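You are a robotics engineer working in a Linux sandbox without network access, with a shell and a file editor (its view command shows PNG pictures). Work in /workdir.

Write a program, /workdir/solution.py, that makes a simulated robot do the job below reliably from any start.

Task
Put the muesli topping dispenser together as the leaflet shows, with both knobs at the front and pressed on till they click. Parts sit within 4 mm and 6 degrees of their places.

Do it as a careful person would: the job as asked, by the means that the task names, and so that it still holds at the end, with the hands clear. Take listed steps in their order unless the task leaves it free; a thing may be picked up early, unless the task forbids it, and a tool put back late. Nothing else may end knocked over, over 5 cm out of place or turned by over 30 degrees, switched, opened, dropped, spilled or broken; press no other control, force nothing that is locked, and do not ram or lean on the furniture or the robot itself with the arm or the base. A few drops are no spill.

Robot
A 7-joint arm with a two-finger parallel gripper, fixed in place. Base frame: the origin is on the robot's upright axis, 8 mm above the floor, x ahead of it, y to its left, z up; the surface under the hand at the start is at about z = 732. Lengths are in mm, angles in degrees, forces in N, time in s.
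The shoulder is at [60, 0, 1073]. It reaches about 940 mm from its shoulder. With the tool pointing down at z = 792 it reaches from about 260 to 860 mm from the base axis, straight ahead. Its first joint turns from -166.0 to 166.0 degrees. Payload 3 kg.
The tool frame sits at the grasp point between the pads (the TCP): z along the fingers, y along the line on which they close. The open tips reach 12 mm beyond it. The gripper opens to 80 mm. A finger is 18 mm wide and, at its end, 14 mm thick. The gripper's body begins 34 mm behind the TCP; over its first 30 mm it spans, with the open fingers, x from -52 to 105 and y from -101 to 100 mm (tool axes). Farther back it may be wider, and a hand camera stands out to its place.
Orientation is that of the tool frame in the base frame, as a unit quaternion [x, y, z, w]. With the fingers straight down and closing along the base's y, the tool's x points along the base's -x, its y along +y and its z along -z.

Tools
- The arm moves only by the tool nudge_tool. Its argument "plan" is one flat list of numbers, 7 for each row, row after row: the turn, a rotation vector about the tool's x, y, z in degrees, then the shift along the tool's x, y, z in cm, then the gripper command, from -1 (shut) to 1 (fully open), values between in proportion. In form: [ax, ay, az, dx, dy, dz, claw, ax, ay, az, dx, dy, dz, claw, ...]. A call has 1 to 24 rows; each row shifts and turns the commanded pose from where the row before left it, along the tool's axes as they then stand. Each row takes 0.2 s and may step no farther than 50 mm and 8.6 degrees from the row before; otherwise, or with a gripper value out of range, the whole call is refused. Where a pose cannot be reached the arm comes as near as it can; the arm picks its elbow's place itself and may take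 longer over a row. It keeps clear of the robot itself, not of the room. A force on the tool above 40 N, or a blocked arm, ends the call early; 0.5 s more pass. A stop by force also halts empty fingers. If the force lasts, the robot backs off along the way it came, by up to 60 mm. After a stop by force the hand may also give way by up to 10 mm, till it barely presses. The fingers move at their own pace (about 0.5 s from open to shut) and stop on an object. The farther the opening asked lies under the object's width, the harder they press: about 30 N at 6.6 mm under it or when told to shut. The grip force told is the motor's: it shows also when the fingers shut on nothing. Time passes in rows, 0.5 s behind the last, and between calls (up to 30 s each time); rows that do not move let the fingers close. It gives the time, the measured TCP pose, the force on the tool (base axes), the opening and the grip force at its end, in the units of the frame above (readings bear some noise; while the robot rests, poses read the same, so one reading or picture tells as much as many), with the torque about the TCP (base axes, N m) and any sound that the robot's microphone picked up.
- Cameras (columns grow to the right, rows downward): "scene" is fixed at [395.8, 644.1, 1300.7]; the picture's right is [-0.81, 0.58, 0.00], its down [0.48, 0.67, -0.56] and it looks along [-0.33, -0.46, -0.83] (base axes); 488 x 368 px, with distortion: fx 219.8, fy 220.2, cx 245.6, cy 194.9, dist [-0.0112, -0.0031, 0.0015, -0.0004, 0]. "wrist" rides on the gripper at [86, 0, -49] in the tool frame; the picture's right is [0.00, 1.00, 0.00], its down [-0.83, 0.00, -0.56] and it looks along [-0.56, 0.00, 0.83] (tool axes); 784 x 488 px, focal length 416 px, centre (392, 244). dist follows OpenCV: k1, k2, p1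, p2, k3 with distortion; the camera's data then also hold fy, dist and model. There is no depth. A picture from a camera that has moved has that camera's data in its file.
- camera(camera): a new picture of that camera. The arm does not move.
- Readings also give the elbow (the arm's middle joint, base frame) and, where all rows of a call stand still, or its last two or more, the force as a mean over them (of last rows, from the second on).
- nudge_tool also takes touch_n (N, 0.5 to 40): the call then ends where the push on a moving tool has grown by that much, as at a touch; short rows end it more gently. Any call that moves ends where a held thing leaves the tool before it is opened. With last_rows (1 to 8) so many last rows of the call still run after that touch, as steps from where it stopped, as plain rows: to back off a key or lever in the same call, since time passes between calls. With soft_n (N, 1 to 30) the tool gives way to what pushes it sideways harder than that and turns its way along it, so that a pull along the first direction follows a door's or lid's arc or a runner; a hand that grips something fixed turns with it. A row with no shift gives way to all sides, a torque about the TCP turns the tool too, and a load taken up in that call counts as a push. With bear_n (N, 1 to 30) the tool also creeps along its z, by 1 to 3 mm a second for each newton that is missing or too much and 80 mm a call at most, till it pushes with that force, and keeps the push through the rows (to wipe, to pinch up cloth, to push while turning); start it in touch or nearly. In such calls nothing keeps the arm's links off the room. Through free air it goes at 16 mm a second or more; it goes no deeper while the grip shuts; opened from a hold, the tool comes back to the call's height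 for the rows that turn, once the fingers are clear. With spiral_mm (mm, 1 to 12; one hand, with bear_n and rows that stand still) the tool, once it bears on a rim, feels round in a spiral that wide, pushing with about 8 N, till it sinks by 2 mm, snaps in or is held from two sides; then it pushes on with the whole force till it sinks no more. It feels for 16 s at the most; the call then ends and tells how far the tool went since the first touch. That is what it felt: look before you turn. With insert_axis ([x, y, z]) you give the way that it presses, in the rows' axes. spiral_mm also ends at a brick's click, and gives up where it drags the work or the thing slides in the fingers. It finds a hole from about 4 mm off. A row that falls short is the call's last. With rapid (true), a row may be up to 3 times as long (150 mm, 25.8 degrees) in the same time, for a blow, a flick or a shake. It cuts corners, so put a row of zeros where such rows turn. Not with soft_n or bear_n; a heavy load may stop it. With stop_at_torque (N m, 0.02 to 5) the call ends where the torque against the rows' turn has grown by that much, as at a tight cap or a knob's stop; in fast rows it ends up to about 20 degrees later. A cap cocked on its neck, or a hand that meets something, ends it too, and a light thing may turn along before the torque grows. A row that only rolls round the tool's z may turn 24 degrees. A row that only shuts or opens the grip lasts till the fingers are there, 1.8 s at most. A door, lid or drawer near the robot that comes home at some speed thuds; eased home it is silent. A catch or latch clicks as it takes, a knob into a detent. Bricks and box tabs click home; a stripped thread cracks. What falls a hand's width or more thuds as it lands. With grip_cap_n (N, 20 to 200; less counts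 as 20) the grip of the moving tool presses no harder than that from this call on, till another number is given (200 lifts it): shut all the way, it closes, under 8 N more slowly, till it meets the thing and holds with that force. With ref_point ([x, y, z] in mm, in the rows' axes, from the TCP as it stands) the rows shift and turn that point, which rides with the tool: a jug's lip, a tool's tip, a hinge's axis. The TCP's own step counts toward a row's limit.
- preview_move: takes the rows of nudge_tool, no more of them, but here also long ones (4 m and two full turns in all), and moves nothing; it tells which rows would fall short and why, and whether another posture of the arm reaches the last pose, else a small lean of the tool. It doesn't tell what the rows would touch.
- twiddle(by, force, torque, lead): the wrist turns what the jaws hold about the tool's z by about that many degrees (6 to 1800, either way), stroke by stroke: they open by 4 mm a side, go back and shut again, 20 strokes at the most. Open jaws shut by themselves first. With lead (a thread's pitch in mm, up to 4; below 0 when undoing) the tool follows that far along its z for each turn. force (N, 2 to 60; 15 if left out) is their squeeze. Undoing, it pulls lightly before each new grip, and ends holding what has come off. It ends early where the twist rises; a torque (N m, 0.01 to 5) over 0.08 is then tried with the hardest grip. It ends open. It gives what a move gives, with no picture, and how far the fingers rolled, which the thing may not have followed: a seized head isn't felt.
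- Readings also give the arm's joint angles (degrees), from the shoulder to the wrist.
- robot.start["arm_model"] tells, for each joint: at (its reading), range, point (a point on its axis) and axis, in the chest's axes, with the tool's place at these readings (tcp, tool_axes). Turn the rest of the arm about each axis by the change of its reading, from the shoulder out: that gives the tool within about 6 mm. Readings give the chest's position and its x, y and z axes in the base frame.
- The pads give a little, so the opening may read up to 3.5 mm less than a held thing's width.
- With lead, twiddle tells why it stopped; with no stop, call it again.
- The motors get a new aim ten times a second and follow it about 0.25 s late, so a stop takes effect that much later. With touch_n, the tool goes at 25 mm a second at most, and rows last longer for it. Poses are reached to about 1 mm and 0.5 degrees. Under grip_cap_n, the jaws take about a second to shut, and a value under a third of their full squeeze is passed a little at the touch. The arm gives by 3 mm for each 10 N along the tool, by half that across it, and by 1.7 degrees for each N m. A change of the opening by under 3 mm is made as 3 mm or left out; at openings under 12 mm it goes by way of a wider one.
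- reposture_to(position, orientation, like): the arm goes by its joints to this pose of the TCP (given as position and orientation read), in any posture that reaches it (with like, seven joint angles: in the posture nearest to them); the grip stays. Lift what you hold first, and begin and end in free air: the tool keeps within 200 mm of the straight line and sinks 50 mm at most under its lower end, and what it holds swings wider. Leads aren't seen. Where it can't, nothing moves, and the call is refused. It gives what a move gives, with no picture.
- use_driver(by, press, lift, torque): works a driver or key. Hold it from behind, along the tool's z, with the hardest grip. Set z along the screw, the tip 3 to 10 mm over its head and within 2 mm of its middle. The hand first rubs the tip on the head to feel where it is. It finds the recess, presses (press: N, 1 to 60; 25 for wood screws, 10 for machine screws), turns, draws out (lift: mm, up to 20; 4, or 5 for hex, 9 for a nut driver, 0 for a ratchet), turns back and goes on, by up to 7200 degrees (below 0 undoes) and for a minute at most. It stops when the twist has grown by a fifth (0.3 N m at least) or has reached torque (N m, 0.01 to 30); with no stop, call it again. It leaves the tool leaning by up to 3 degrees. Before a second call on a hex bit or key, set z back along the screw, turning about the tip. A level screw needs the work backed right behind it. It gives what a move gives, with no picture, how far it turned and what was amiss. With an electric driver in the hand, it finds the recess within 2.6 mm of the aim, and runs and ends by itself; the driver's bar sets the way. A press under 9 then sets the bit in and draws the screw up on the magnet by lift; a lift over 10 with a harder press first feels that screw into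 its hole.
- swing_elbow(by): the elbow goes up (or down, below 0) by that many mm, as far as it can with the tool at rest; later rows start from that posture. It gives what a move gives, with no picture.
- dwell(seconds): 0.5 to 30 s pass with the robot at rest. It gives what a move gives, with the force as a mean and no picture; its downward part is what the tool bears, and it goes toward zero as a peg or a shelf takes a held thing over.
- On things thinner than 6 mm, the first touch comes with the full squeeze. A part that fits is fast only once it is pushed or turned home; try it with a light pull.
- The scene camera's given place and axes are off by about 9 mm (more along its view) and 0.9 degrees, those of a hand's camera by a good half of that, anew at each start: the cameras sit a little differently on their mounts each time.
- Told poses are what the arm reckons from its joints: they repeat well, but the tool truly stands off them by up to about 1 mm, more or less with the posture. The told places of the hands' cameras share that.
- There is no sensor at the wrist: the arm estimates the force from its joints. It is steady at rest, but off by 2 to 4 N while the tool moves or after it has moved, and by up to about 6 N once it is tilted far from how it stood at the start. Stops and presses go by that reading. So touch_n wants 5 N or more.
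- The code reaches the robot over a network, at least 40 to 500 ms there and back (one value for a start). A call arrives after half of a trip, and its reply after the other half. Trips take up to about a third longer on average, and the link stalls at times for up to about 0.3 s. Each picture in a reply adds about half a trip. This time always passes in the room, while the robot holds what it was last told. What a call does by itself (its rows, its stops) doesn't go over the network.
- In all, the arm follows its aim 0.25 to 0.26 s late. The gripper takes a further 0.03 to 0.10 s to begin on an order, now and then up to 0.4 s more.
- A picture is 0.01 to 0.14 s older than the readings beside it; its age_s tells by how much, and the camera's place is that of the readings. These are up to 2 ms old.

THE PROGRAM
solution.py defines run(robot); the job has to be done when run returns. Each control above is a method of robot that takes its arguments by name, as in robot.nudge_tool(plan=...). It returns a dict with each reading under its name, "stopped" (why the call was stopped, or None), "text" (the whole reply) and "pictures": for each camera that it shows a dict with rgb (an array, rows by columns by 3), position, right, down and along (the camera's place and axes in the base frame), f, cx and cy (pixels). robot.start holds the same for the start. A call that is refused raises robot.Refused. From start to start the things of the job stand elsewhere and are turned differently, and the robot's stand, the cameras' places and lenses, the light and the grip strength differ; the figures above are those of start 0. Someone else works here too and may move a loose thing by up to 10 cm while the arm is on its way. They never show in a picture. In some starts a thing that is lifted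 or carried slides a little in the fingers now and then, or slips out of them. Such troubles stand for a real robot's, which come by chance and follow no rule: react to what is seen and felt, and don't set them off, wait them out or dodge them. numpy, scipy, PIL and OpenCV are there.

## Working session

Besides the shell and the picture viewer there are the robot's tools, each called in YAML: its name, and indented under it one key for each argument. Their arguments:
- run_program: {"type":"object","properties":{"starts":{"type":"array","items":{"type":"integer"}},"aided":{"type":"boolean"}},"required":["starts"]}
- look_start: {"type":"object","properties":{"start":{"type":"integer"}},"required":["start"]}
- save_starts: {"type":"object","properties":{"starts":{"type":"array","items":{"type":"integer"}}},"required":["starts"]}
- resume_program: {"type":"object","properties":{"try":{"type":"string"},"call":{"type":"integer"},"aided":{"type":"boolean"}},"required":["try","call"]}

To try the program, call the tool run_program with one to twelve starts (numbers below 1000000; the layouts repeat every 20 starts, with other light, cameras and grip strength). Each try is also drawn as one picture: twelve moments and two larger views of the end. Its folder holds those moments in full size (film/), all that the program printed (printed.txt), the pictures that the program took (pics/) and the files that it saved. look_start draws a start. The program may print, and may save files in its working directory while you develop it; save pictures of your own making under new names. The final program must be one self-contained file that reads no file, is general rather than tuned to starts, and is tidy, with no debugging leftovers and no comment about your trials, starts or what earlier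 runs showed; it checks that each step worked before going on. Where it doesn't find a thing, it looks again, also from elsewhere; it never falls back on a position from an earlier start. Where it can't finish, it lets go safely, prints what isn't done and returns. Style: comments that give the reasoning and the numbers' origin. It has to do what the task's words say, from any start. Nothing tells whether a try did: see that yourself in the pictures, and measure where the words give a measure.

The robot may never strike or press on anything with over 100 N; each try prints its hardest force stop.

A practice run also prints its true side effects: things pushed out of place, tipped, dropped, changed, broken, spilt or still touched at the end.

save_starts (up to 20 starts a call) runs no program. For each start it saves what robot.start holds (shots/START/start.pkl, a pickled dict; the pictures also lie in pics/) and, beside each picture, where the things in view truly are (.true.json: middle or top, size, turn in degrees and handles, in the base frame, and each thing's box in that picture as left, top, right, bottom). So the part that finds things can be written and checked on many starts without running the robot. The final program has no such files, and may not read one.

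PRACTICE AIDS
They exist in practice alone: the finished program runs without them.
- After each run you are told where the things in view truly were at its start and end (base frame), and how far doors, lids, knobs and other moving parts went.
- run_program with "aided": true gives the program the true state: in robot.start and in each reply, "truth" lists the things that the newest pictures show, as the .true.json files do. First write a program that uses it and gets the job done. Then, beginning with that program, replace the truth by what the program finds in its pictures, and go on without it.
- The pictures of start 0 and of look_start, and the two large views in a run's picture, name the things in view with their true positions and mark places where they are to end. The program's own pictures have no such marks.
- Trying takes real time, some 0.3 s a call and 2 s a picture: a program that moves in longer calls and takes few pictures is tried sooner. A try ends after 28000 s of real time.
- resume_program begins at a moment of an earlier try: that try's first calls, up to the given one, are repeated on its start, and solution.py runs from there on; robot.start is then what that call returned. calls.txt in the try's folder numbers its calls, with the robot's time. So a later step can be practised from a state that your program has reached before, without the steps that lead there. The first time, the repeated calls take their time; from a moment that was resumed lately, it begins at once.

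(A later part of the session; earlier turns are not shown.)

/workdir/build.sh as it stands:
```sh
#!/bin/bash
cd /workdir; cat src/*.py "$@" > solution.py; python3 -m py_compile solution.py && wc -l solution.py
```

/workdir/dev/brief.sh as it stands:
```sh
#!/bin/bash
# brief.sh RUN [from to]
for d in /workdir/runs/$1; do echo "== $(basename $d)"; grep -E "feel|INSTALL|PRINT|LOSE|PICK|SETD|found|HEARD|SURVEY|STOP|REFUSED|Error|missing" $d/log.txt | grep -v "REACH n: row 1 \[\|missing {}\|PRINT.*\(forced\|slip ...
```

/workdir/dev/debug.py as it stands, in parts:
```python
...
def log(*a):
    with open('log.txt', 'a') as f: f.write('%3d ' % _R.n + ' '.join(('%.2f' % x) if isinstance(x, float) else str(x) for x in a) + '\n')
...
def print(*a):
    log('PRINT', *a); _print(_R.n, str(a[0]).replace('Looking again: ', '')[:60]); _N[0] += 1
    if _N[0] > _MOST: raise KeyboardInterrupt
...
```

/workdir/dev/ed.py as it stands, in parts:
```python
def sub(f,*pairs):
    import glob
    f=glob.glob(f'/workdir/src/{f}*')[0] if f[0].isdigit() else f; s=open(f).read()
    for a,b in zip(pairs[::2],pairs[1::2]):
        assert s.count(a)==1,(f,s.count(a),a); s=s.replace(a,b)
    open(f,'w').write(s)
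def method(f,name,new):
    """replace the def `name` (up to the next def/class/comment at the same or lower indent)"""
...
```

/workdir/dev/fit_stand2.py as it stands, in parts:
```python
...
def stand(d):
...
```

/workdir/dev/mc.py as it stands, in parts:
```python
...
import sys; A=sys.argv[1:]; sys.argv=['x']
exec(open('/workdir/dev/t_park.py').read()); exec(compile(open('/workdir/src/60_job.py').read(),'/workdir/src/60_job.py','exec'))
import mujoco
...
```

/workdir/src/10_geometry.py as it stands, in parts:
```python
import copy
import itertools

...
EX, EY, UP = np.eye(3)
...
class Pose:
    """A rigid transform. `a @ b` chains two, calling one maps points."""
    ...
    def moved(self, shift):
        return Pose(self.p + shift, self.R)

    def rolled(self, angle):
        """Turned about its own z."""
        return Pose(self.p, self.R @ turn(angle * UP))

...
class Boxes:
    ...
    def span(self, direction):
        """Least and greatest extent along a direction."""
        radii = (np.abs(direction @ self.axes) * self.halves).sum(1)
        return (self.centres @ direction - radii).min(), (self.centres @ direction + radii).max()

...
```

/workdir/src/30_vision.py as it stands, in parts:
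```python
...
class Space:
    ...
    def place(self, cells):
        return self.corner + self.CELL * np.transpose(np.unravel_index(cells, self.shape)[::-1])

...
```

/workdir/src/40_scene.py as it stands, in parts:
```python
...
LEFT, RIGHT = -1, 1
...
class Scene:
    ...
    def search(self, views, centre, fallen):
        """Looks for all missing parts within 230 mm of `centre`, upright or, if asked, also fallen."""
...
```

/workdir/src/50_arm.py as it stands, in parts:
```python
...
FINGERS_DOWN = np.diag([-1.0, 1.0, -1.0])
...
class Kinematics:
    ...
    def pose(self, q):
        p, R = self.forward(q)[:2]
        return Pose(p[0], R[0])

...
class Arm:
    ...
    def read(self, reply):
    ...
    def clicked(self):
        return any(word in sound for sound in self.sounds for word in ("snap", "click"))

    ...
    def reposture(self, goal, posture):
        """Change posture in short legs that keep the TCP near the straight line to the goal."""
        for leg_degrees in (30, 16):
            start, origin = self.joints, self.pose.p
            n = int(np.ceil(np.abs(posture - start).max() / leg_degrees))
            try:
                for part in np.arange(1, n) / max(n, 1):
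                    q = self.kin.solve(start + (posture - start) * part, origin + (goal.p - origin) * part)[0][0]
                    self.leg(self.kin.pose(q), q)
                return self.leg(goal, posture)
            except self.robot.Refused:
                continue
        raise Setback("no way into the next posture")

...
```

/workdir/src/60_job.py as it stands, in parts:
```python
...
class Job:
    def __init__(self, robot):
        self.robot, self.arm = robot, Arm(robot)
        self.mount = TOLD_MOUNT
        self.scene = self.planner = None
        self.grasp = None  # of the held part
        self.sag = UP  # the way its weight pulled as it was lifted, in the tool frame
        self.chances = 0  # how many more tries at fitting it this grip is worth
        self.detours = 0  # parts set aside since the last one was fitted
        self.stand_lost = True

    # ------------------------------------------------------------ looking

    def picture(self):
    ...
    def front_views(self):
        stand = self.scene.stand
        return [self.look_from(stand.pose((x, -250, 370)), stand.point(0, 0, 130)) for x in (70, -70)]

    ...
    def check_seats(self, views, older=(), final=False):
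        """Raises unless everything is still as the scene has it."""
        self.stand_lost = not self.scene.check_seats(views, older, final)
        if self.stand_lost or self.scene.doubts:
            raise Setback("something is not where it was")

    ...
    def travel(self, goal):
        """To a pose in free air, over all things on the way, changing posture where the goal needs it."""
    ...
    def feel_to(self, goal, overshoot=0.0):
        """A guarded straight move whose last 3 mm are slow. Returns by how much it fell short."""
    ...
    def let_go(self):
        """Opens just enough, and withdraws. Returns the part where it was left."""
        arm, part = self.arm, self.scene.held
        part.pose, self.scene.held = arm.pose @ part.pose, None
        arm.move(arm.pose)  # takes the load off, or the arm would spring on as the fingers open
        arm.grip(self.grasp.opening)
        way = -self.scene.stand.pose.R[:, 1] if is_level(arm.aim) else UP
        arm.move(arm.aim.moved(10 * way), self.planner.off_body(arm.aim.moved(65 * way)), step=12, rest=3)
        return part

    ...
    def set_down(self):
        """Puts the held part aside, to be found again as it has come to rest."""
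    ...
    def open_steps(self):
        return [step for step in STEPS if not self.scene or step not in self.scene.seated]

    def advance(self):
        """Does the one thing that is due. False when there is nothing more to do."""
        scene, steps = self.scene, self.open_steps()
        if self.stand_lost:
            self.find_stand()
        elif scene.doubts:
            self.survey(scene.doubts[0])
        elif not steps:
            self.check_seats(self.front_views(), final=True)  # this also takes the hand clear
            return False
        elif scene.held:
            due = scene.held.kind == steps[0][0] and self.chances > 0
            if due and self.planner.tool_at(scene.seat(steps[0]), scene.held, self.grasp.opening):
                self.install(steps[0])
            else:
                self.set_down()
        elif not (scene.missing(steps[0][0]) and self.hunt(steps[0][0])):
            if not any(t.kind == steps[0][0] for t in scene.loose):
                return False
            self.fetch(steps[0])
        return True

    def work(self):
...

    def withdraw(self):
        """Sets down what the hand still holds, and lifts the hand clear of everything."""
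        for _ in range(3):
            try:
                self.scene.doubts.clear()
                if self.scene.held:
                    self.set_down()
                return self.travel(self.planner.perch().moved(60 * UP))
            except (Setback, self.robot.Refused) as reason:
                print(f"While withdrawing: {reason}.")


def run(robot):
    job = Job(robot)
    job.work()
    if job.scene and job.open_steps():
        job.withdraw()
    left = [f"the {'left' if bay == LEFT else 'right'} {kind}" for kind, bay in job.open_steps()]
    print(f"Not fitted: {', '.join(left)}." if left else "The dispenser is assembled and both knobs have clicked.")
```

View /workdir/runs/047_start124/film.png

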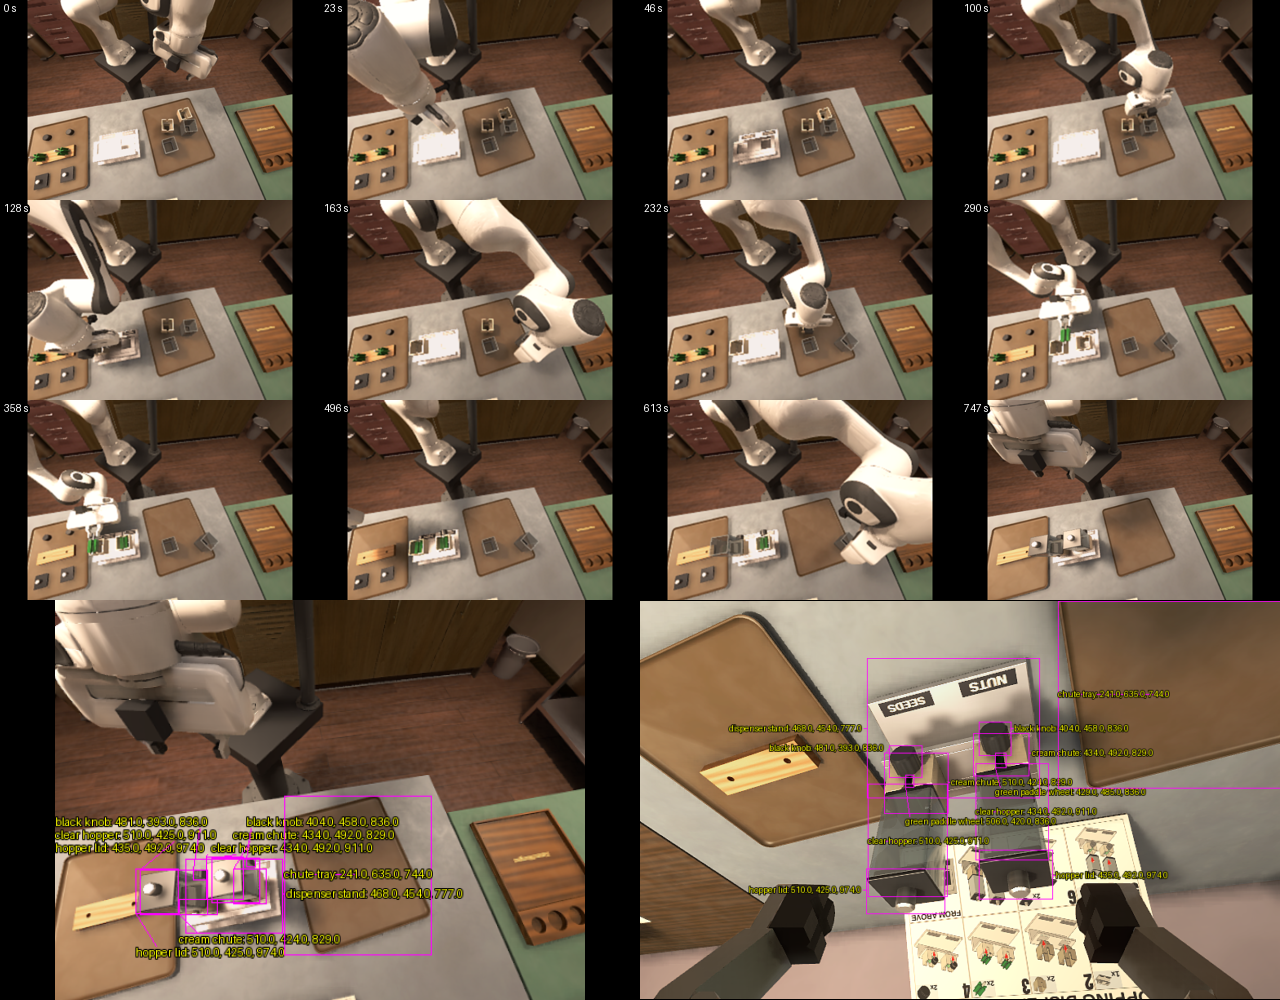

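```bash
cd /workdir && cp -r src dev/old/src_047 && cat src/*.py > /tmp/plain.py && awk 'length>120{print FILENAME": "FNR": "length": "$0}' src/*.py; python3 -m pyflakes /tmp/plain.py 2>&1 | head; python3 - <<'E'
import ast,re,collections
s=open('/tmp/plain.py').read(); t=ast.parse(s)
names=collections.Counter()
for n in ast.walk(t):
    if isinstance(n,ast.Name) and isinstance(n.ctx,ast.Load): names[n.id]+=1
    if isinstance(n,ast.Attribute) and isinstance(n.ctx,ast.Load): names[n.attr]+=1
for n in ast.walk(t):
    if isinstance(n,(ast.FunctionDef,ast.ClassDef)) and not names[n.name] and not n.name.startswith('__'): print('unused def',n.name)
    if isinstance(n,ast.Attribute) and isinstance(n.ctx,ast.Store) and not names[n.attr]: print('unused attr',n.attr)
for n in t.body:
    if isinstance(n,ast.Assign):
        for m in ast.walk(n.targets[0]):
            if isinstance(m,ast.Name) and not names[m.id]: print('unused const',m.id)
for f in ast.walk(t):
    if isinstance(f,ast.FunctionDef):
        loads={m.id for m in ast.walk(f) if isinstance(m,ast.Name) and isinstance(m.ctx,ast.Load)}
        for m in ast.walk(f):
            if isinstance(m,ast.Name) and isinstance(m.ctx,ast.Store) and m.id not in loads and m.id!='_': print('unused local',f.name,m.id)
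        for a in f.args.args:
            if a.arg not in loads and a.arg!='self': print('unused arg',f.name,a.arg)
E
cat dev/ed.py; grep -n -iE "run|trial|start|earlier|tried|debug" src/*.py | grep -E "#|\"\"\"" | cut -c1-170
```

```text
src/40_scene.py: 238: 121:         """Finds missing parts that are in a seat after all. A foot looks like the empty seat, so the top has to show."""
src/55_grasp.py: 146: 123:         return Pose((*place[:2], max(place[2], near.span(UP)[1] + 130)), self.scene.stand.pose.rolled(90).R @ FINGERS_DOWN)
python3.13: No module named pyflakes
unused def run
def sub(f,*pairs):
    import glob
    f=glob.glob(f'/workdir/src/{f}*')[0] if f[0].isdigit() else f; s=open(f).read()
    for a,b in zip(pairs[::2],pairs[1::2]):
        assert s.count(a)==1,(f,s.count(a),a); s=s.replace(a,b)
    open(f,'w').write(s)
def method(f,name,new):
    """replace the def `name` (up to the next def/class/comment at the same or lower indent)"""
    import glob,re
    f=glob.glob(f'/workdir/src/{f}*')[0]; L=open(f).read().split('\n')
    I=[i for i,l in enumerate(L) if re.match(rf'\s*def {name}\(',l)]; assert len(I)==1,(name,I); i=I[0]; ind=len(L[i])-len(L[i].lstrip()); j=i+1
    while j<len(L) and (not L[j].strip() or len(L[j])-len(L[j].lstrip())>ind): j+=1
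    while not L[j-1].strip(): j-=1
    new=new.strip('\n').split('\n') if new.strip() else []
    open(f,'w').write('\n'.join(L[:i]+new+L[j+(0 if new else 1):]))
src/40_scene.py:43:        self.anchor = stand.pose  # each new measurement starts from here, so that errors don't add up
src/50_arm.py:16:    """The arm's geometry from robot.start["arm_model"]; all methods take many postures at once."""
src/60_job.py:420:        for _ in range(120):  # a run without mishaps takes 22 turns
```

```bash
cd /workdir && cat dev/chaos.py; grep -h "press" runs/04[67]*/log.txt | head -40; for d in runs/04[67]*; do python3 - "$d" <<'E'
import sys,re,numpy as np
L=open(sys.argv[1]+'/log.txt').read().split('\n'); out=[];last=None;mx=0
for l in L:
    m=re.search(r'press \[(.*?)\] \[(.*?)\]',l)
    if m: last=np.array(m.group(2).split(),float)
    if 'HEARD snap' in l: out.append(last.round().tolist() if last is not None else None)
print(sys.argv[1][-3:],out)
E
done
```

```text
# ---- forced drops: the jaws open in mid-carry, and the reply is made to read like a slip
_CH = dict(rng=None, plan=None, rows=0, done=0)
_get = _Rob.__getattr__
def _chaos_get(self, k):
    f = _get(self, k)
    if k != 'nudge_tool': return f
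    def g(**kw):
        J = _J[0]; h = J.scene and J.scene.held; c = _CH
        if c['rng'] is None:
            c['rng'] = np.random.default_rng(int(np.asarray(self.r.start['pictures']['wrist']['rgb']).sum()) + _SEED); c['plan'] = [_KINDS[i] for i in c['rng'].permutation(len(_KINDS))[:_DROPS]]; c['at'] = None
        rows = np.reshape(kw['plan'], (-1, 7))
        tag = h and (h.kind + ('L' if is_level(J.arm.pose) and h.kind + 'L' in c['plan'] else ''))
        if not h: c['at'] = None
        if h and tag in c['plan'] and 'touch_n' not in kw and getattr(J, 'pressing', None) is None:
            if c['at'] is None: c['at'] = c['rng'].uniform(0.4, 1) * (300 if tag[-1] == 'L' else 200 if tag in ('knob', 'wheel') else 420 if tag == "lid" else 380)
            way = np.cumsum(np.linalg.norm(rows[:, 3:6], axis=1) * 10)
            if way[-1] > c['at']:
                i = int(np.argmax(way > c['at'])); rows = rows[:i + 2].copy(); wide = min(1, (J.arm.width + 12) / 40 - 1); rows[i:, 6] = wide
                rows = np.vstack([rows, [[0] * 6 + [wide]] * 3]); c['plan'].remove(tag); c['at'] = None
                f(plan=rows.ravel().tolist()); o = f(plan=[0] * 6 + [-1]); o['stopped'] = 'forced drop'; log('STOP FORCED', tag, J.scene.stand.pose.inv()(o['position']))
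                return o
            c['at'] -= way[-1]
        return f(**kw)
    return g
_Rob.__getattr__ = _chaos_get
_MOST = 14
224    press [-48.5 -43.   95.4] [ 0.1 -3.1 -0.7] 27.50
225    press [-48.8 -42.9  94.8] [ 0.  -9.6  2. ] 27.50
226    press [-48.9 -42.8  95.1] [ 0.5 -6.5  1.2] 27.50
227    press [-48.8 -42.9  94.3] [  1.3 -11.3   4.9] 27.50
228    press [-49.  -42.8  94.3] [  1.5 -13.    4.8] 27.50
229    press [-48.9 -42.9  94.3] [  0.7 -13.1   8.6] 27.50
230    press [-49.2 -42.7  94.1] [  0.5 -16.    8.4] 27.50
231    press [-49.  -42.2  93.8] [  2.6 -17.1  12.4] 27.50
232    press [-49.4 -41.9  93.4] [ -0.  -15.9  11.4] 27.50
233    press [-49.2 -41.4  92.8] [  2.5 -17.3  12.7] 27.50
234    press [-49.6 -41.3  92.6] [  0.2 -18.7  15.4] 27.50
235    press [-49.6 -40.4  92. ] [  0.4 -20.9  20.1] 27.50
236    press [-49.1 -40.8  92.3] [-0.7 -5.   7.2] 27.50
237    press [-48.7 -43.1  93.8] [0.9 1.  0.8] 27.50
276    press [ 50.2 -41.8  96. ] [ 0.4  0.7 -0.9] 27.80
277    press [ 50.2 -41.5  95.8] [ 0.  -2.5  0.3] 27.80
278    press [ 50.1 -41.6  95.3] [ 0.9 -7.5  2.8] 27.80
279    press [ 50.1 -41.5  95. ] [ -0.9 -11.6   3.6] 27.80
280    press [ 50.1 -41.8  94.3] [ -1.5 -10.5   4.6] 27.80
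281    press [ 50.3 -41.3  94.2] [  1.  -14.1   7.1] 27.80
282    press [ 50.  -41.2  94.1] [  0.3 -15.2   9.4] 27.80
283    press [ 50.4 -39.8  94.1] [  1.  -14.9  11.8] 27.80
284    press [ 50.3 -39.6  94. ] [  1.4 -19.3  12.1] 27.80
285    press [ 50.3 -39.4  93.8] [  1.6 -20.1  16.8] 27.80
286    press [ 50.1 -38.8  94.1] [  1.7 -17.8  17.8] 27.80
287    press [ 50.1 -39.1  94.6] [0.2 0.5 1.2] 27.80
288    press [ 50.3 -41.2  95.6] [0.1 1.  0.5] 27.80
215    press [-51.8 -43.3  96.7] [-0.  -2.8  0.4] 27.60
216    press [-51.7 -43.2  97. ] [ 0.3 -4.   0.9] 27.60
217    press [-52.1 -43.2  96.5] [ 1.1 -9.1  3.8] 27.60
218    press [-52.  -43.1  96.5] [  1.2 -11.9   4.6] 27.60
219    press [-52.6 -42.9  96.4] [  1.9 -12.5   4.9] 27.60
220    press [-52.7 -42.7  96.1] [  3.4 -14.3   6.1] 27.60
221    press [-52.8 -42.7  96. ] [  2.1 -12.9   7.8] 27.60
222    press [-53.2 -42.1  95.9] [  4.8 -18.4  11.9] 27.60
223    press [-52.6 -41.2  96.3] [  4.4 -15.9  12.4] 27.60
224    press [-52.8 -41.4  96.4] [ 1.8 -3.9  2.8] 27.60
225    press [-51.1 -43.7  96.5] [ 0.3 -0.1 -0.1] 27.60
269    press [ 50.1 -42.2  96.3] [ 0.2 -5.2  0.7] 27.60
270    press [ 49.7 -42.1  96.1] [ 0.8 -9.   2.1] 27.60
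110 [[0.0, -19.0, 15.0], [2.0, -20.0, 17.0]]
111 [[5.0, -18.0, 12.0], [3.0, -21.0, 17.0]]
112 [[-1.0, -14.0, 11.0], [-0.0, -19.0, 12.0]]
113 [[0.0, -20.0, 16.0], [-0.0, -20.0, 15.0]]
114 [[0.0, -18.0, 14.0], [1.0, -14.0, 8.0]]
115 [[-0.0, -19.0, 14.0], [-3.0, -18.0, 15.0]]
116 [[2.0, -16.0, 13.0], [0.0, -17.0, 9.0]]
117 [[-0.0, -16.0, 11.0], [3.0, -23.0, 21.0]]
118 [[-2.0, -16.0, 11.0], [2.0, -16.0, 12.0]]
119 [[0.0, -15.0, 11.0], [2.0, -25.0, 24.0]]
120 [[-1.0, -19.0, 15.0], [3.0, -14.0, 10.0]]
121 [[2.0, -18.0, 11.0], [2.0, -18.0, 16.0]]
122 [[3.0, -23.0, 19.0], [1.0, -24.0, 23.0]]
123 [[1.0, -19.0, 14.0], [3.0, -19.0, 14.0]]
124 [[2.0, -23.0, 20.0], [2.0, -21.0, 14.0]]
125 [[1.0, -18.0, 12.0], [1.0, -16.0, 11.0]]
126 [[3.0, -19.0, 12.0], [0.0, -21.0, 18.0]]
127 [[1.0, -17.0, 16.0], [5.0, -18.0, 16.0]]
128 [[1.0, -18.0, 12.0], [3.0, -19.0, 16.0]]
129 [[1.0, -20.0, 16.0], [2.0, -17.0, 13.0]]
```

```bash
cd /workdir && python3 - <<'E'
import sys; sys.path.insert(0,'/workdir/dev')
from ed import *
sub('10','import copy\n','''"""Assembles the muesli topping dispenser in the leaflet's order: chutes, wheels, knobs, hoppers, lids.

Stand and parts are found by fitting edge models to pictures of the hand camera. Each part is
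measured again just before it is taken, in the fingers, and in its seat; it is lowered by touch,
and a knob is pressed on until its click is heard. Whatever turns out otherwise than expected
raises a Setback, upon which the job surveys that place and plans anew from what it sees.

Lengths are in mm, angles in degrees, forces in N, all in the base frame unless told otherwise.
"""
import copy
''')
sub('40','"""Finds missing parts that are in a seat after all. A foot looks like the empty seat, so the top has to show."""',
 '"""Finds missing parts that are in a seat after all. A foot looks like the empty seat: the top has to show."""')
sub('55','''        return Pose((*place[:2], max(place[2], near.span(UP)[1] + 130)), self.scene.stand.pose.rolled(90).R @ FINGERS_DOWN)''',
'''        place[2] = max(place[2], near.span(UP)[1] + 130)
        return Pose(place, self.scene.stand.pose.rolled(90).R @ FINGERS_DOWN)''')
sub('50','''        for leg_degrees in (30, 16):
''','''        for leg_degrees in (30, 16) if posture is not None else ():
''')
sub('60','''        self.stand_lost = True

    # ---''','''        self.stand_lost = True
        self.verified = False  # by a last look at the whole

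    # ---''',
'''            self.check_seats(self.front_views(), final=True)  # this also takes the hand clear
''','''            self.check_seats(self.front_views(), final=True)  # this also takes the hand clear
            self.verified = True
''',
'# a run without mishaps takes 22 turns','# two turns for each of the ten parts, and ample room for mishaps')
method('60','withdraw','''
    def withdraw(self):
        """Sets down what the hand still holds, and lifts the hand clear of everything."""
        scene, perch = self.scene, self.planner.perch()
        for by_plan in (True, True, False, False):
            try:
                scene.doubts.clear()
                if scene.held and by_plan:
                    self.set_down()
                elif scene.held:  # no good place is known, so it is felt down onto the tray
                    self.travel(perch)
                    self.feel_to(Pose((*perch.p[:2], scene.table + 16), perch.R))
                    self.let_go()
                return self.travel(perch.moved(60 * UP))
            except (Setback, self.robot.Refused) as reason:
                print(f"While withdrawing: {reason}.")
''')
method('60','run','''
def run(robot):
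    job = Job(robot)
    job.work()
    if job.verified:
        print("The dispenser is assembled and both knobs have clicked.")
        return
    if job.scene:
        job.withdraw()
    left = [f"the {'left' if bay == LEFT else 'right'} {kind}" for kind, bay in job.open_steps()]
    print(f"Not fitted: {', '.join(left)}." if left else "All parts are fitted, but the last check is not done.")
''')
E
tail -c 300 src/60_job.py | od -c | tail -3; ./build.sh dev/debug.py; awk 'length>120{print FILENAME": "FNR": "length": "$0}' src/*.py
```

```text
0000420   e       l   a   s   t       c   h   e   c   k       i   s    
0000440   n   o   t       d   o   n   e   .   "   )  \n
0000454
2001 solution.py
```

run_program:
  starts: [1030,2031,3032,4033,5034,6035,7036,8037,9038,10039]

```text
start 1030: the program ran to its end; ended at 615 s after 392 calls; force stops 0; side effects: none; picture: runs/048_start1030/film.png
truly, at the start (base frame, mm): cream chute middle [290.0, 544.0, 776.0], turned 27.0 degrees; green paddle wheel middle [757.0, 151.0, 786.0], turned -52.0 degrees; clear hopper middle [381.0, 603.0, 796.0], turned -44.0 degrees; hopper lid middle [831.0, 211.0, 756.0], turned -52.0 degrees; cream chute middle [414.0, 521.0, 776.0], turned -30.0 degrees; green paddle wheel middle [744.0, 72.0, 780.0], turned -100.0 degrees; clear hopper middle [450.0, 582.0, 796.0], turned -38.0 degrees; hopper lid middle [894.0, 131.0, 756.0], turned -52.0 degrees; black knob middle [683.0, 93.0, 752.0], turned 128.0 degrees; black knob middle [746.0, 14.0, 752.0], turned 128.0 degrees; dispenser stand middle [577.0, 368.0, 775.0], turned -47.0 degrees; chute tray middle [369.0, 570.0, 744.0], turned -38.0 degrees
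truly, at the end (base frame, mm): cream chute middle [615.0, 336.0, 826.0], turned -47.0 degrees; green paddle wheel middle [608.0, 331.0, 833.0], turned 133.0 degrees; clear hopper middle [616.0, 336.0, 906.0], turned -137.0 degrees; hopper lid middle [616.0, 335.0, 967.0], turned -47.0 degrees; cream chute middle [548.0, 409.0, 826.0], turned -47.0 degrees; green paddle wheel middle [541.0, 402.0, 833.0], turned 133.0 degrees; clear hopper middle [548.0, 409.0, 906.0], turned -47.0 degrees; hopper lid middle [548.0, 408.0, 967.0], turned -47.0 degrees; black knob middle [516.0, 378.0, 833.0], turned -47.0 degrees; black knob middle [582.0, 307.0, 833.0], turned -47.0 degrees; dispenser stand middle [578.0, 369.0, 775.0], turned -47.0 degrees; chute tray middle [369.0, 570.0, 744.0], turned -38.0 degrees
392 The dispenser is assembled and both knobs have clicked.

start 2031: the program ran to its end; ended at 697 s after 426 calls; force stops 0; side effects: none; picture: runs/048_start2031/film.png
truly, at the start (base frame, mm): cream chute middle [15.0, 736.0, 788.0], turned -76.0 degrees; green paddle wheel middle [546.0, 448.0, 798.0], turned -37.0 degrees; clear hopper middle [50.0, 833.0, 808.0], turned -30.0 degrees; hopper lid middle [602.0, 523.0, 768.0], turned -37.0 degrees; cream chute middle [85.0, 674.0, 788.0], turned -30.0 degrees; green paddle wheel middle [627.0, 387.0, 798.0], turned -37.0 degrees; clear hopper middle [133.0, 726.0, 808.0], turned -16.0 degrees; hopper lid middle [683.0, 463.0, 768.0], turned -37.0 degrees; black knob middle [490.0, 372.0, 764.0], turned 143.0 degrees; black knob middle [571.0, 312.0, 764.0], turned 143.0 degrees; dispenser stand middle [325.0, 605.0, 787.0], turned -34.0 degrees
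truly, at the end (base frame, mm): cream chute middle [286.0, 640.0, 839.0], turned -35.0 degrees; green paddle wheel middle [282.0, 633.0, 846.0], turned 146.0 degrees; clear hopper middle [286.0, 640.0, 920.0], turned -35.0 degrees; hopper lid middle [369.0, 581.0, 983.0], turned -35.0 degrees; cream chute middle [370.0, 582.0, 839.0], turned -35.0 degrees; green paddle wheel middle [366.0, 574.0, 846.0], turned 145.0 degrees; clear hopper middle [370.0, 582.0, 920.0], turned -35.0 degrees; hopper lid middle [286.0, 640.0, 983.0], turned -35.0 degrees; black knob middle [262.0, 603.0, 846.0], turned -34.0 degrees; black knob middle [345.0, 545.0, 846.0], turned -35.0 degrees; dispenser stand middle [325.0, 607.0, 787.0], turned -35.0 degrees; chute tray middle [68.0, 754.0, 755.0], turned -30.0 degrees
78 something has been moved.
426 The dispenser is assembled and both knobs have clicked.

start 3032: the program ran to its end; ended at 793 s after 388 calls; force stops 0; side effects: none; picture: runs/048_start3032/film.png
truly, at the start (base frame, mm): cream chute middle [216.0, 529.0, 775.0], turned 23.0 degrees; green paddle wheel middle [627.0, 138.0, 786.0], turned -51.0 degrees; clear hopper middle [272.0, 593.0, 797.0], turned -118.0 degrees; hopper lid middle [698.0, 191.0, 753.0], turned -51.0 degrees; cream chute middle [293.0, 479.0, 775.0], turned -25.0 degrees; green paddle wheel middle [698.0, 53.0, 786.0], turned -51.0 degrees; clear hopper middle [347.0, 534.0, 797.0], turned -47.0 degrees; hopper lid middle [763.0, 112.0, 753.0], turned -51.0 degrees; black knob middle [562.0, 79.0, 748.0], turned 129.0 degrees; black knob middle [626.0, 0.0, 748.0], turned 129.0 degrees; chute tray middle [268.0, 537.0, 739.0], turned -47.0 degrees
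truly, at the end (base frame, mm): cream chute middle [443.0, 383.0, 831.0], turned 130.0 degrees; green paddle wheel middle [437.0, 378.0, 839.0], turned 130.0 degrees; clear hopper middle [443.0, 384.0, 920.0], turned -140.0 degrees; hopper lid middle [515.0, 300.0, 989.0], turned -50.0 degrees; cream chute middle [515.0, 298.0, 831.0], turned -50.0 degrees; green paddle wheel middle [510.0, 293.0, 839.0], turned 130.0 degrees; clear hopper middle [515.0, 299.0, 920.0], turned -50.0 degrees; hopper lid middle [443.0, 384.0, 989.0], turned -50.0 degrees; black knob middle [407.0, 353.0, 839.0], turned -50.0 degrees; black knob middle [480.0, 268.0, 839.0], turned -50.0 degrees; dispenser stand middle [475.0, 337.0, 774.0], turned -50.0 degrees; chute tray middle [268.0, 537.0, 739.0], turned -47.0 degrees
388 The dispenser is assembled and both knobs have clicked.

start 4033: the program ran to its end; ended at 605 s after 384 calls; force stops 0; side effects: none; picture: runs/048_start4033/film.png
truly, at the start (base frame, mm): cream chute middle [481.0, 351.0, 771.0], turned 14.0 degrees; green paddle wheel middle [473.0, -217.0, 781.0], turned -94.0 degrees; clear hopper middle [555.0, 308.0, 791.0], turned -16.0 degrees; hopper lid middle [570.0, -224.0, 751.0], turned -94.0 degrees; cream chute middle [481.0, 244.0, 771.0], turned 32.0 degrees; green paddle wheel middle [466.0, -315.0, 781.0], turned -94.0 degrees; clear hopper middle [571.0, 235.0, 791.0], turned -102.0 degrees; hopper lid middle [562.0, -322.0, 751.0], turned -94.0 degrees; black knob middle [376.0, -210.0, 748.0], turned 86.0 degrees; black knob middle [369.0, -307.0, 748.0], turned 86.0 degrees; dispenser stand middle [519.0, 8.0, 770.0], turned -95.0 degrees; topping dispenser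 leaflet middle [878.0, -53.0, 858.0], turned -99.0 degrees; wheel rest middle [469.0, -266.0, 745.0], turned -94.0 degrees; chute tray middle [522.0, 300.0, 739.0], turned -102.0 degrees; wheel tray middle [469.0, -266.0, 739.0], turned -94.0 degrees
truly, at the end (base frame, mm): cream chute middle [528.0, 57.0, 821.0], turned 85.0 degrees; green paddle wheel middle [520.0, 57.0, 828.0], turned 85.0 degrees; clear hopper middle [528.0, 57.0, 900.0], turned -95.0 degrees; hopper lid middle [529.0, 57.0, 961.0], turned -95.0 degrees; cream chute middle [521.0, -41.0, 821.0], turned -95.0 degrees; green paddle wheel middle [513.0, -41.0, 828.0], turned 85.0 degrees; clear hopper middle [521.0, -41.0, 900.0], turned 175.0 degrees; hopper lid middle [521.0, -42.0, 961.0], turned -95.0 degrees; black knob middle [485.0, 59.0, 828.0], turned -95.0 degrees; black knob middle [478.0, -38.0, 828.0], turned -95.0 degrees; dispenser stand middle [520.0, 8.0, 770.0], turned -95.0 degrees; chute tray middle [522.0, 300.0, 739.0], turned -102.0 degrees
384 The dispenser is assembled and both knobs have clicked.

start 5034: the program ran to its end; ended at 711 s after 424 calls; force stops 0; side effects: none; picture: runs/048_start5034/film.png
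truly, at the start (base frame, mm): cream chute middle [66.0, 691.0, 784.0], turned 83.0 degrees; green paddle wheel middle [542.0, 340.0, 794.0], turned -42.0 degrees; clear hopper middle [133.0, 766.0, 805.0], turned -73.0 degrees; hopper lid middle [606.0, 415.0, 763.0], turned -42.0 degrees; cream chute middle [139.0, 638.0, 784.0], turned -27.0 degrees; green paddle wheel middle [508.0, 296.0, 788.0], turned 42.0 degrees; clear hopper middle [218.0, 709.0, 805.0], turned 71.0 degrees; hopper lid middle [688.0, 340.0, 763.0], turned -42.0 degrees; black knob middle [474.0, 269.0, 759.0], turned 138.0 degrees; black knob middle [556.0, 194.0, 759.0], turned 138.0 degrees; chute tray middle [115.0, 687.0, 750.0], turned -35.0 degrees
truly, at the end (base frame, mm): cream chute middle [357.0, 538.0, 836.0], turned 139.0 degrees; green paddle wheel middle [429.0, 463.0, 844.0], turned 139.0 degrees; clear hopper middle [356.0, 538.0, 921.0], turned -131.0 degrees; hopper lid middle [435.0, 471.0, 985.0], turned 49.0 degrees; cream chute middle [436.0, 470.0, 836.0], turned -41.0 degrees; green paddle wheel middle [353.0, 533.0, 844.0], turned -41.0 degrees; clear hopper middle [436.0, 471.0, 921.0], turned 49.0 degrees; hopper lid middle [356.0, 537.0, 985.0], turned -41.0 degrees; black knob middle [328.0, 505.0, 844.0], turned -41.0 degrees; black knob middle [404.0, 434.0, 844.0], turned -41.0 degrees; dispenser stand middle [393.0, 500.0, 783.0], turned -41.0 degrees
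424 The dispenser is assembled and both knobs have clicked.

start 6035: the program ran to its end; ended at 833 s after 530 calls; force stops 0; side effects: none; picture: runs/048_start6035/film.png
truly, at the start (base frame, mm): cream chute middle [391.0, 541.0, 786.0], turned 30.0 degrees; green paddle wheel middle [758.0, 118.0, 797.0], turned -57.0 degrees; clear hopper middle [486.0, 593.0, 808.0], turned -55.0 degrees; hopper lid middle [840.0, 170.0, 764.0], turned -57.0 degrees; cream chute middle [476.0, 457.0, 786.0], turned 44.0 degrees; green paddle wheel middle [816.0, 28.0, 797.0], turned -57.0 degrees; clear hopper middle [542.0, 538.0, 808.0], turned 100.0 degrees; hopper lid middle [897.0, 80.0, 764.0], turned -57.0 degrees; black knob middle [676.0, 65.0, 760.0], turned 123.0 degrees; black knob middle [733.0, -25.0, 760.0], turned 123.0 degrees; dispenser stand middle [642.0, 305.0, 785.0], turned -57.0 degrees; chute tray middle [469.0, 509.0, 751.0], turned -55.0 degrees
truly, at the end (base frame, mm): cream chute middle [619.0, 353.0, 840.0], turned -57.0 degrees; green paddle wheel middle [611.0, 348.0, 848.0], turned 123.0 degrees; clear hopper middle [619.0, 353.0, 927.0], turned -58.0 degrees; hopper lid middle [619.0, 353.0, 993.0], turned 33.0 degrees; cream chute middle [675.0, 262.0, 840.0], turned -58.0 degrees; green paddle wheel middle [667.0, 257.0, 848.0], turned 122.0 degrees; clear hopper middle [676.0, 262.0, 927.0], turned 32.0 degrees; hopper lid middle [675.0, 262.0, 993.0], turned -58.0 degrees; black knob middle [634.0, 236.0, 848.0], turned -58.0 degrees; black knob middle [578.0, 327.0, 848.0], turned -57.0 degrees; dispenser stand middle [642.0, 305.0, 785.0], turned -58.0 degrees; chute tray middle [469.0, 509.0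, 751.0], turned -55.0 degrees
181 something has been moved.
281 the knob can't be fitted as it is held.
338 the knob can't be fitted as it is held.
530 The dispenser is assembled and both knobs have clicked.

start 7036: the program ran to its end; ended at 680 s after 391 calls; force stops 0; side effects: none; picture: runs/048_start7036/film.png
truly, at the start (base frame, mm): cream chute middle [162.0, 655.0, 786.0], turned -123.0 degrees; green paddle wheel middle [688.0, 364.0, 796.0], turned -33.0 degrees; clear hopper middle [238.0, 764.0, 806.0], turned -33.0 degrees; hopper lid middle [734.0, 441.0, 767.0], turned -33.0 degrees; cream chute middle [284.0, 593.0, 786.0], turned -33.0 degrees; green paddle wheel middle [758.0, 253.0, 790.0], turned 148.0 degrees; clear hopper middle [296.0, 721.0, 806.0], turned -103.0 degrees; hopper lid middle [821.0, 384.0, 767.0], turned -33.0 degrees; black knob middle [635.0, 290.0, 763.0], turned 147.0 degrees; black knob middle [722.0, 234.0, 763.0], turned 147.0 degrees; wheel rest middle [728.0, 337.0, 760.0], turned -33.0 degrees; wheel tray middle [728.0, 337.0, 755.0], turned -33.0 degrees; dispenser stand middle [497.0, 517.0, 785.0], turned -35.0 degrees
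truly, at the end (base frame, mm): cream chute middle [462.0, 552.0, 834.0], turned 144.0 degrees; green paddle wheel middle [533.0, 488.0, 841.0], turned 144.0 degrees; clear hopper middle [462.0, 553.0, 912.0], turned -36.0 degrees; hopper lid middle [461.0, 553.0, 971.0], turned -36.0 degrees; cream chute middle [539.0, 495.0, 834.0], turned -36.0 degrees; green paddle wheel middle [458.0, 547.0, 841.0], turned -35.0 degrees; clear hopper middle [539.0, 496.0, 912.0], turned -36.0 degrees; hopper lid middle [539.0, 496.0, 971.0], turned -36.0 degrees; black knob middle [439.0, 519.0, 841.0], turned -35.0 degrees; black knob middle [513.0, 460.0, 841.0], turned -36.0 degrees; dispenser stand middle [498.0, 520.0, 785.0], turned -36.0 degrees; chute tray middle [255.0, 685.0, 755.0], turned -33.0 degrees
391 The dispenser is assembled and both knobs have clicked.

start 8037: the program ran to its end; ended at 730 s after 394 calls; force stops 0; side effects: none; picture: runs/048_start8037/film.png
truly, at the start (base frame, mm): cream chute middle [213.0, 544.0, 786.0], turned -51.0 degrees; green paddle wheel middle [631.0, 87.0, 797.0], turned -51.0 degrees; clear hopper middle [302.0, 606.0, 808.0], turned -87.0 degrees; hopper lid middle [704.0, 143.0, 764.0], turned -51.0 degrees; cream chute middle [277.0, 496.0, 786.0], turned -33.0 degrees; green paddle wheel middle [699.0, 2.0, 797.0], turned -51.0 degrees; clear hopper middle [365.0, 532.0, 808.0], turned -133.0 degrees; hopper lid middle [769.0, 62.0, 764.0], turned -51.0 degrees; black knob middle [561.0, 28.0, 760.0], turned 129.0 degrees; black knob middle [627.0, -53.0, 760.0], turned 129.0 degrees; dispenser stand middle [490.0, 300.0, 785.0], turned -53.0 degrees; chute tray middle [294.0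, 537.0, 750.0], turned -51.0 degrees; topping dispenser leaflet middle [720.0, 516.0, 875.0], turned -54.0 degrees
truly, at the end (base frame, mm): cream chute middle [529.0, 260.0, 841.0], turned -53.0 degrees; green paddle wheel middle [456.0, 341.0, 850.0], turned 127.0 degrees; clear hopper middle [463.0, 347.0, 930.0], turned -143.0 degrees; hopper lid middle [463.0, 345.0, 997.0], turned 37.0 degrees; cream chute middle [463.0, 347.0, 841.0], turned -53.0 degrees; green paddle wheel middle [522.0, 255.0, 850.0], turned 127.0 degrees; clear hopper middle [529.0, 260.0, 930.0], turned 127.0 degrees; hopper lid middle [529.0, 260.0, 997.0], turned -53.0 degrees; black knob middle [425.0, 318.0, 850.0], turned -53.0 degrees; black knob middle [491.0, 231.0, 850.0], turned -53.0 degrees; dispenser stand middle [491.0, 300.0, 785.0], turned -53.0 degrees
394 The dispenser is assembled and both knobs have clicked.

start 9038: the program ran to its end; ended at 747 s after 457 calls; force stops 0; side effects: none; picture: runs/048_start9038/film.png
truly, at the start (base frame, mm): cream chute middle [0.0, 573.0, 787.0], turned -35.0 degrees; green paddle wheel middle [513.0, 314.0, 796.0], turned -38.0 degrees; clear hopper middle [71.0, 642.0, 806.0], turned 45.0 degrees; hopper lid middle [567.0, 391.0, 767.0], turned -38.0 degrees; cream chute middle [97.0, 506.0, 787.0], turned -35.0 degrees; green paddle wheel middle [589.0, 254.0, 796.0], turned -38.0 degrees; clear hopper middle [134.0, 592.0, 806.0], turned 157.0 degrees; hopper lid middle [651.0, 324.0, 767.0], turned -38.0 degrees; black knob middle [451.0, 243.0, 763.0], turned 142.0 degrees; black knob middle [535.0, 177.0, 763.0], turned 142.0 degrees; wheel rest middle [551.0, 284.0, 760.0],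 turned -38.0 degrees; dispenser stand middle [332.0, 441.0, 786.0], turned -35.0 degrees; wheel tray middle [551.0, 284.0, 755.0], turned -38.0 degrees
truly, at the end (base frame, mm): cream chute middle [295.0, 473.0, 835.0], turned -35.0 degrees; green paddle wheel middle [291.0, 467.0, 843.0], turned 145.0 degrees; clear hopper middle [296.0, 473.0, 914.0], turned 54.0 degrees; hopper lid middle [296.0, 473.0, 974.0], turned -36.0 degrees; cream chute middle [375.0, 418.0, 835.0], turned -35.0 degrees; green paddle wheel middle [370.0, 412.0, 843.0], turned 145.0 degrees; clear hopper middle [374.0, 419.0, 914.0], turned 55.0 degrees; hopper lid middle [374.0, 419.0, 974.0], turned -35.0 degrees; black knob middle [271.0, 438.0, 843.0], turned -35.0 degrees; black knob middle [350.0, 384.0, 843.0], turned -35.0 degrees; dispenser stand middle [333.0, 442.0, 786.0], turned -35.0 degrees; chute tray middle [82.0, 588.0, 755.0], turned -35.0 degrees
144 stopped in row 4: the held thing left the tool; the commande
145 the wheel has slipped out.
457 The dispenser is assembled and both knobs have clicked.

start 10039: the program ran to its end; ended at 829 s after 399 calls; force stops 0; side effects: none; picture: runs/048_start10039/film.png
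truly, at the start (base frame, mm): cream chute middle [258.0, 547.0, 783.0], turned -95.0 degrees; green paddle wheel middle [590.0, 109.0, 794.0], turned -57.0 degrees; clear hopper middle [316.0, 626.0, 805.0], turned 74.0 degrees; hopper lid middle [669.0, 155.0, 761.0], turned -57.0 degrees; cream chute middle [319.0, 465.0, 783.0], turned -51.0 degrees; green paddle wheel middle [649.0, 19.0, 794.0], turned -57.0 degrees; clear hopper middle [432.0, 524.0, 805.0], turned 50.0 degrees; hopper lid middle [722.0, 73.0, 761.0], turned -57.0 degrees; black knob middle [517.0, 55.0, 757.0], turned 123.0 degrees; black knob middle [570.0, -26.0, 757.0], turned 123.0 degrees; wheel rest middle [620.0, 64.0, 754.0], turned -57.0 degrees; wheel tray middle [620.0, 64.0, 748.0], turned -57.0 degrees; dispenser stand middle [501.0, 309.0, 782.0], turned -59.0 degrees
truly, at the end (base frame, mm): cream chute middle [478.0, 358.0, 837.0], turned -59.0 degrees; green paddle wheel middle [470.0, 353.0, 845.0], turned 121.0 degrees; clear hopper middle [478.0, 357.0, 924.0], turned 31.0 degrees; hopper lid middle [479.0, 357.0, 990.0], turned 30.0 degrees; cream chute middle [533.0, 266.0, 837.0], turned -59.0 degrees; green paddle wheel middle [527.0, 263.0, 845.0], turned 120.0 degrees; clear hopper middle [533.0, 266.0, 924.0], turned 31.0 degrees; hopper lid middle [533.0, 266.0, 990.0], turned -60.0 degrees; black knob middle [437.0, 333.0, 845.0], turned -59.0 degrees; black knob middle [494.0, 243.0, 845.0], turned -60.0 degrees; dispenser stand middle [501.0, 309.0, 782.0], turned -59.0 degrees; chute tray middle [330.0, 542.0, 748.0], turned -51.0 degrees
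399 The dispenser is assembled and both knobs have clicked.
```

```bash
cd /workdir && dev/brief.sh '048_start6035' 160 440; awk '$1>=245 && $1<=400' runs/048_start6035/log.txt | grep -vE "press|green|follow True (stand|chute)" | cut -c1-150 | head -80
```

```text
== 048_start6035
 [-0.74] | 169 knob 0.0
181 LOSE knob@[ 220.  -100.8   15.9] t0 y10 err 
181 PRINT Looking again: something has been moved.
195   found loose knob@[ 281.2 -134.    16.1] t3 y-94 0.72/326 err  | 195 knob 0.0 [-0.21] I206 touch [14.48] touch [14.48] [1.58] snap | 249 knob 0.0 [-0.20] I267
281 PRINT Looking again: the knob can't be fitted as it is held.
282 SETDOWN [0.70]
313   found loose knob@[308.8 -74.6  14.6] t3 y169 0.72/327 err  | 313 knob 0.0 [0.30] I324
338 PRINT Looking again: the knob can't be fitted as it is held.
339 SETDOWN [0.06]
370   found loose knob@[310.7 -77.7  15.2] t2 y158 0.70/327 err  | 370 knob 0.0 [0.02] I381 [1.79] snap | 411 hopper 0.0 [-0.48] I429 [0.20]
249     follow True knob@[-53.8 -41.3 102.7] t90 y-57 0.74/108 moved 1.7 err 
249 PICK knob@[ 280.6 -134.4   15.4] t3 y-94 cost 0.0 [ 0.   0.  17.7] tilt 3 wy -4
249   level way 1
256   reposture [  3.7  23.3   0.7 102.7  -0.6  54.  -28. ]
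261     follow True knob@[ 280.5 -134.    13.8] t3 y-94 0.60/108 moved 1.7 err 
264     follow True knob@[ 280.4 -134.3   14.5] t3 y-94 0.58/108 moved 0.8 err 
265   feel short -0.20 [-0.6  0.2 -0.2] F [-0.8 -0.3  0.1]
266   closed 30.90 of 31.15
266   forearm 97 planned 98 [ 4.1  0.1 -4.  -0.1  5.4  0.2 -3.5]
267 INSTALL ('knob', 1)
274   reposture [-66.9  48.4  66.1 123.2 125.7  38.3  -5. ]
274   level way 1
278     held knob [-1.4 -0.1 -0.2] [-0.   3.3  0. ] 0.69/25 w 30.90 err 
278     follow True knob@[-53.8 -41.3 102.8] t90 y-58 0.74/108 moved 1.3 err 
281     held knob [1.2 0.1 5. ] [-0.2 38.7  0.1] 0.82/46 w 30.90 err 
281     follow True knob@[-53.3 -42.4 103.6] t90 y-58 0.46/52 moved 1.7 err 
281 PRINT Looking again: the knob can't be fitted as it is held.
282 SETDOWN
284     held knob [1.2 0.2 5. ] [-0.2 38.7  0.1] 0.82/46 w 30.90 err 
284   level way 3
291   reposture [  3.8  22.9   0.6 103.2  -0.3  53.9 -27.9]
295     held knob [-7.1  0.   4.5] [-0.   9.5  0. ] 0.70/30 w 30.90 err 
297   feel short 0.70 [-0.2  0.6  0.7] F [-1.1  0.9  1.1]
300 SURVEY [311.3 -76.8  19.6]
313     follow True rest@[272.9  -2.5  12.2] t0 y123 0.84/234 moved 0.4 err 
313   found loose knob@[308.8 -74.6  14.6] t3 y169 0.72/327 err 
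313   missing {} bare 664
313 PICK knob@[308.8 -74.6  14.6] t3 y169 cost 0.0 [ 0.   0.  17.7] tilt 3 wy 4
318     follow True knob@[309.  -74.8  13.9] t3 y169 0.54/108 moved 0.8 err 
321     follow True knob@[308.8 -75.2  15.1] t3 y169 0.57/108 moved 1.3 err 
322   feel short 0.30 [-0.1  0.4  0.3] F [0.6 0.  1.6]
323   closed 30.30 of 31.15
323   forearm 85 planned 89 [ 2.9  0.  -3.  -0.   4.1 -0.  -2.6]
324 INSTALL ('knob', 1)
331   reposture [-71.5  58.8  72.3 122.  124.7  30.7 -12.3]
331   level way 1
335     held knob [-1.1 -0.1  0.5] [0.  3.5 0. ] 0.75/27 w 30.30 err 
335     follow True knob@[-54.  -41.4 102.7] t90 y-58 0.74/108 moved 1.3 err 
338     held knob [ 2.8 -0.3  4.8] [ 0.1 39.2 -0. ] 0.80/47 w 30.30 err 
338     follow False knob@[-54.6 -41.5 103.6] t90 y-58 0.24/53 moved 0.0 err 
338 PRINT Looking again: the knob can't be fitted as it is held.
339 SETDOWN
341     held knob [ 2.8 -0.2  4.8] [ 0.1 39.2 -0. ] 0.78/47 w 30.30 err 
341   level way 3
348   reposture [  3.5  23.    0.9 103.2  -0.6  53.6 -27.9]
352     held knob [-3.4  0.   2.3] [-0.   5.5  0. ] 0.67/28 w 30.30 err 
354   feel short 0.06 [-0.8 -0.2  0.1] F [-0.1  0.9  0.8]
357 SURVEY [310.3 -78.4  20. ]
370     follow True rest@[272.6  -3.1  12. ] t0 y123 0.85/234 moved 0.3 err 
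370   found loose knob@[310.7 -77.7  15.2] t2 y158 0.70/327 err 
370   missing {} bare 664
370 PICK knob@[310.7 -77.7  15.2] t2 y158 cost 0.0 [ 0.   0.  17.7] tilt 2 wy 8
375     follow True knob@[310.9 -77.2  13.6] t2 y158 0.59/108 moved 1.7 err 
378     follow True knob@[310.5 -77.7  15.3] t2 y158 0.57/108 moved 1.8 err 
379   feel short 0.02 [ 0.5 -0.4  0. ] F [1.1 0.7 1.4]
380   closed 29.90 of 31.15
380   forearm 90 planned 92 [ 2.2  0.1 -2.5  0.1  3.1 -0.1 -2. ]
381 INSTALL ('knob', 1)
388   reposture [-67.1  48.4  66.2 123.5 126.7  38.5  -5.8]
388   level way 1
392     held knob [-0.4 -0.1  0.2] [ 0.  2. -0.] 0.67/27 w 29.90 err 
392     follow True lid@[220.4  95.4  20.6] t0 y33 0.63/143 moved 2.1 err 
392     follow True knob@[-54.4 -41.3 102.6] t90 y-57 0.71/108 moved 1.3 err 
395     held knob [-0.4 -0.1  0.2] [ 0.1  2.  -0. ] 0.67/27 w 29.90 err 
395     follow True rest@[273.3  -2.4  12.3] t0 y123 0.82/26 moved 1.2 err 
395     follow True knob@[-53.9 -42.6 103.3] t90 y-57 0.46/52 moved 1.7 err 
397   feel short 1.79 [-1.5 -1.  -0.2] F [-2.3 -0.3  0. ]
```

```bash
cd /workdir && cat dev/show.py; awk '$1>=195 && $1<=245' runs/048_start6035/log.txt | grep -E "held|feel|closed|STAND" | cut -c1-150; grep STAND runs/048_start6035/log.txt; python3 dev/show.py 048_start6035 278:held 281:held 338:held 295:held
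```

```text
exec(open('/workdir/dev/g2.py').read())
# show.py run n[:kind] ...
A=[a.split(':') for a in sys.argv[2:]]; L=logged(sys.argv[1],[int(a[0]) for a in A]); items=[]
for a in A:
    v,th,m=L[int(a[0])]
    if len(a)>1:
        c=th[-1] if a[1]=='held' else min([t for t in th if t.kind==a[1]],key=lambda t:np.linalg.norm(t.middle-v.tool((0,0,60))))
        items.append((v,[c],sum([t.solid for t in th if t is not c],Boxes())))
    else: items.append((v,[],Boxes()))
draw(items,'/tmp/a.png',min(3,len(items)),(520,340))
204   feel short -0.21 [ 0.5 -0.4 -0.2] F [ 0.5  1.  -1.7]
205   closed 30.60 of 31.15
217     held knob [-0.5 -0.1  0.1] [-0.   0.6 -0. ] 0.69/30 w 30.60 err 
220     held knob [-0.5 -0.1  0.1] [-0.1  0.7 -0. ] 0.68/30 w 30.60 err 
222   feel short 14.48 [-12.2  -7.8   0.6] F [-0.2 -1.8 -0.1]
226     held knob [-0.4 -0.2  0.1] [-0.1  0.6 -0. ] 0.64/30 w 30.60 err 
228   feel short 14.48 [-11.8  -8.5   1.2] F [-0.8  0.2  0.1]
232     held knob [-0.3 -0.1 -0. ] [-0.   0.5 -0. ] 0.63/30 w 30.60 err 
234   feel short 1.58 [-1.4 -0.8  0.6] F [-6.4 -2.8  1.3]
 42 STAND True stand@[642.3 305.1 785.2] t0 y-57 1.038 [ 1.  -4.1  6.9]
```

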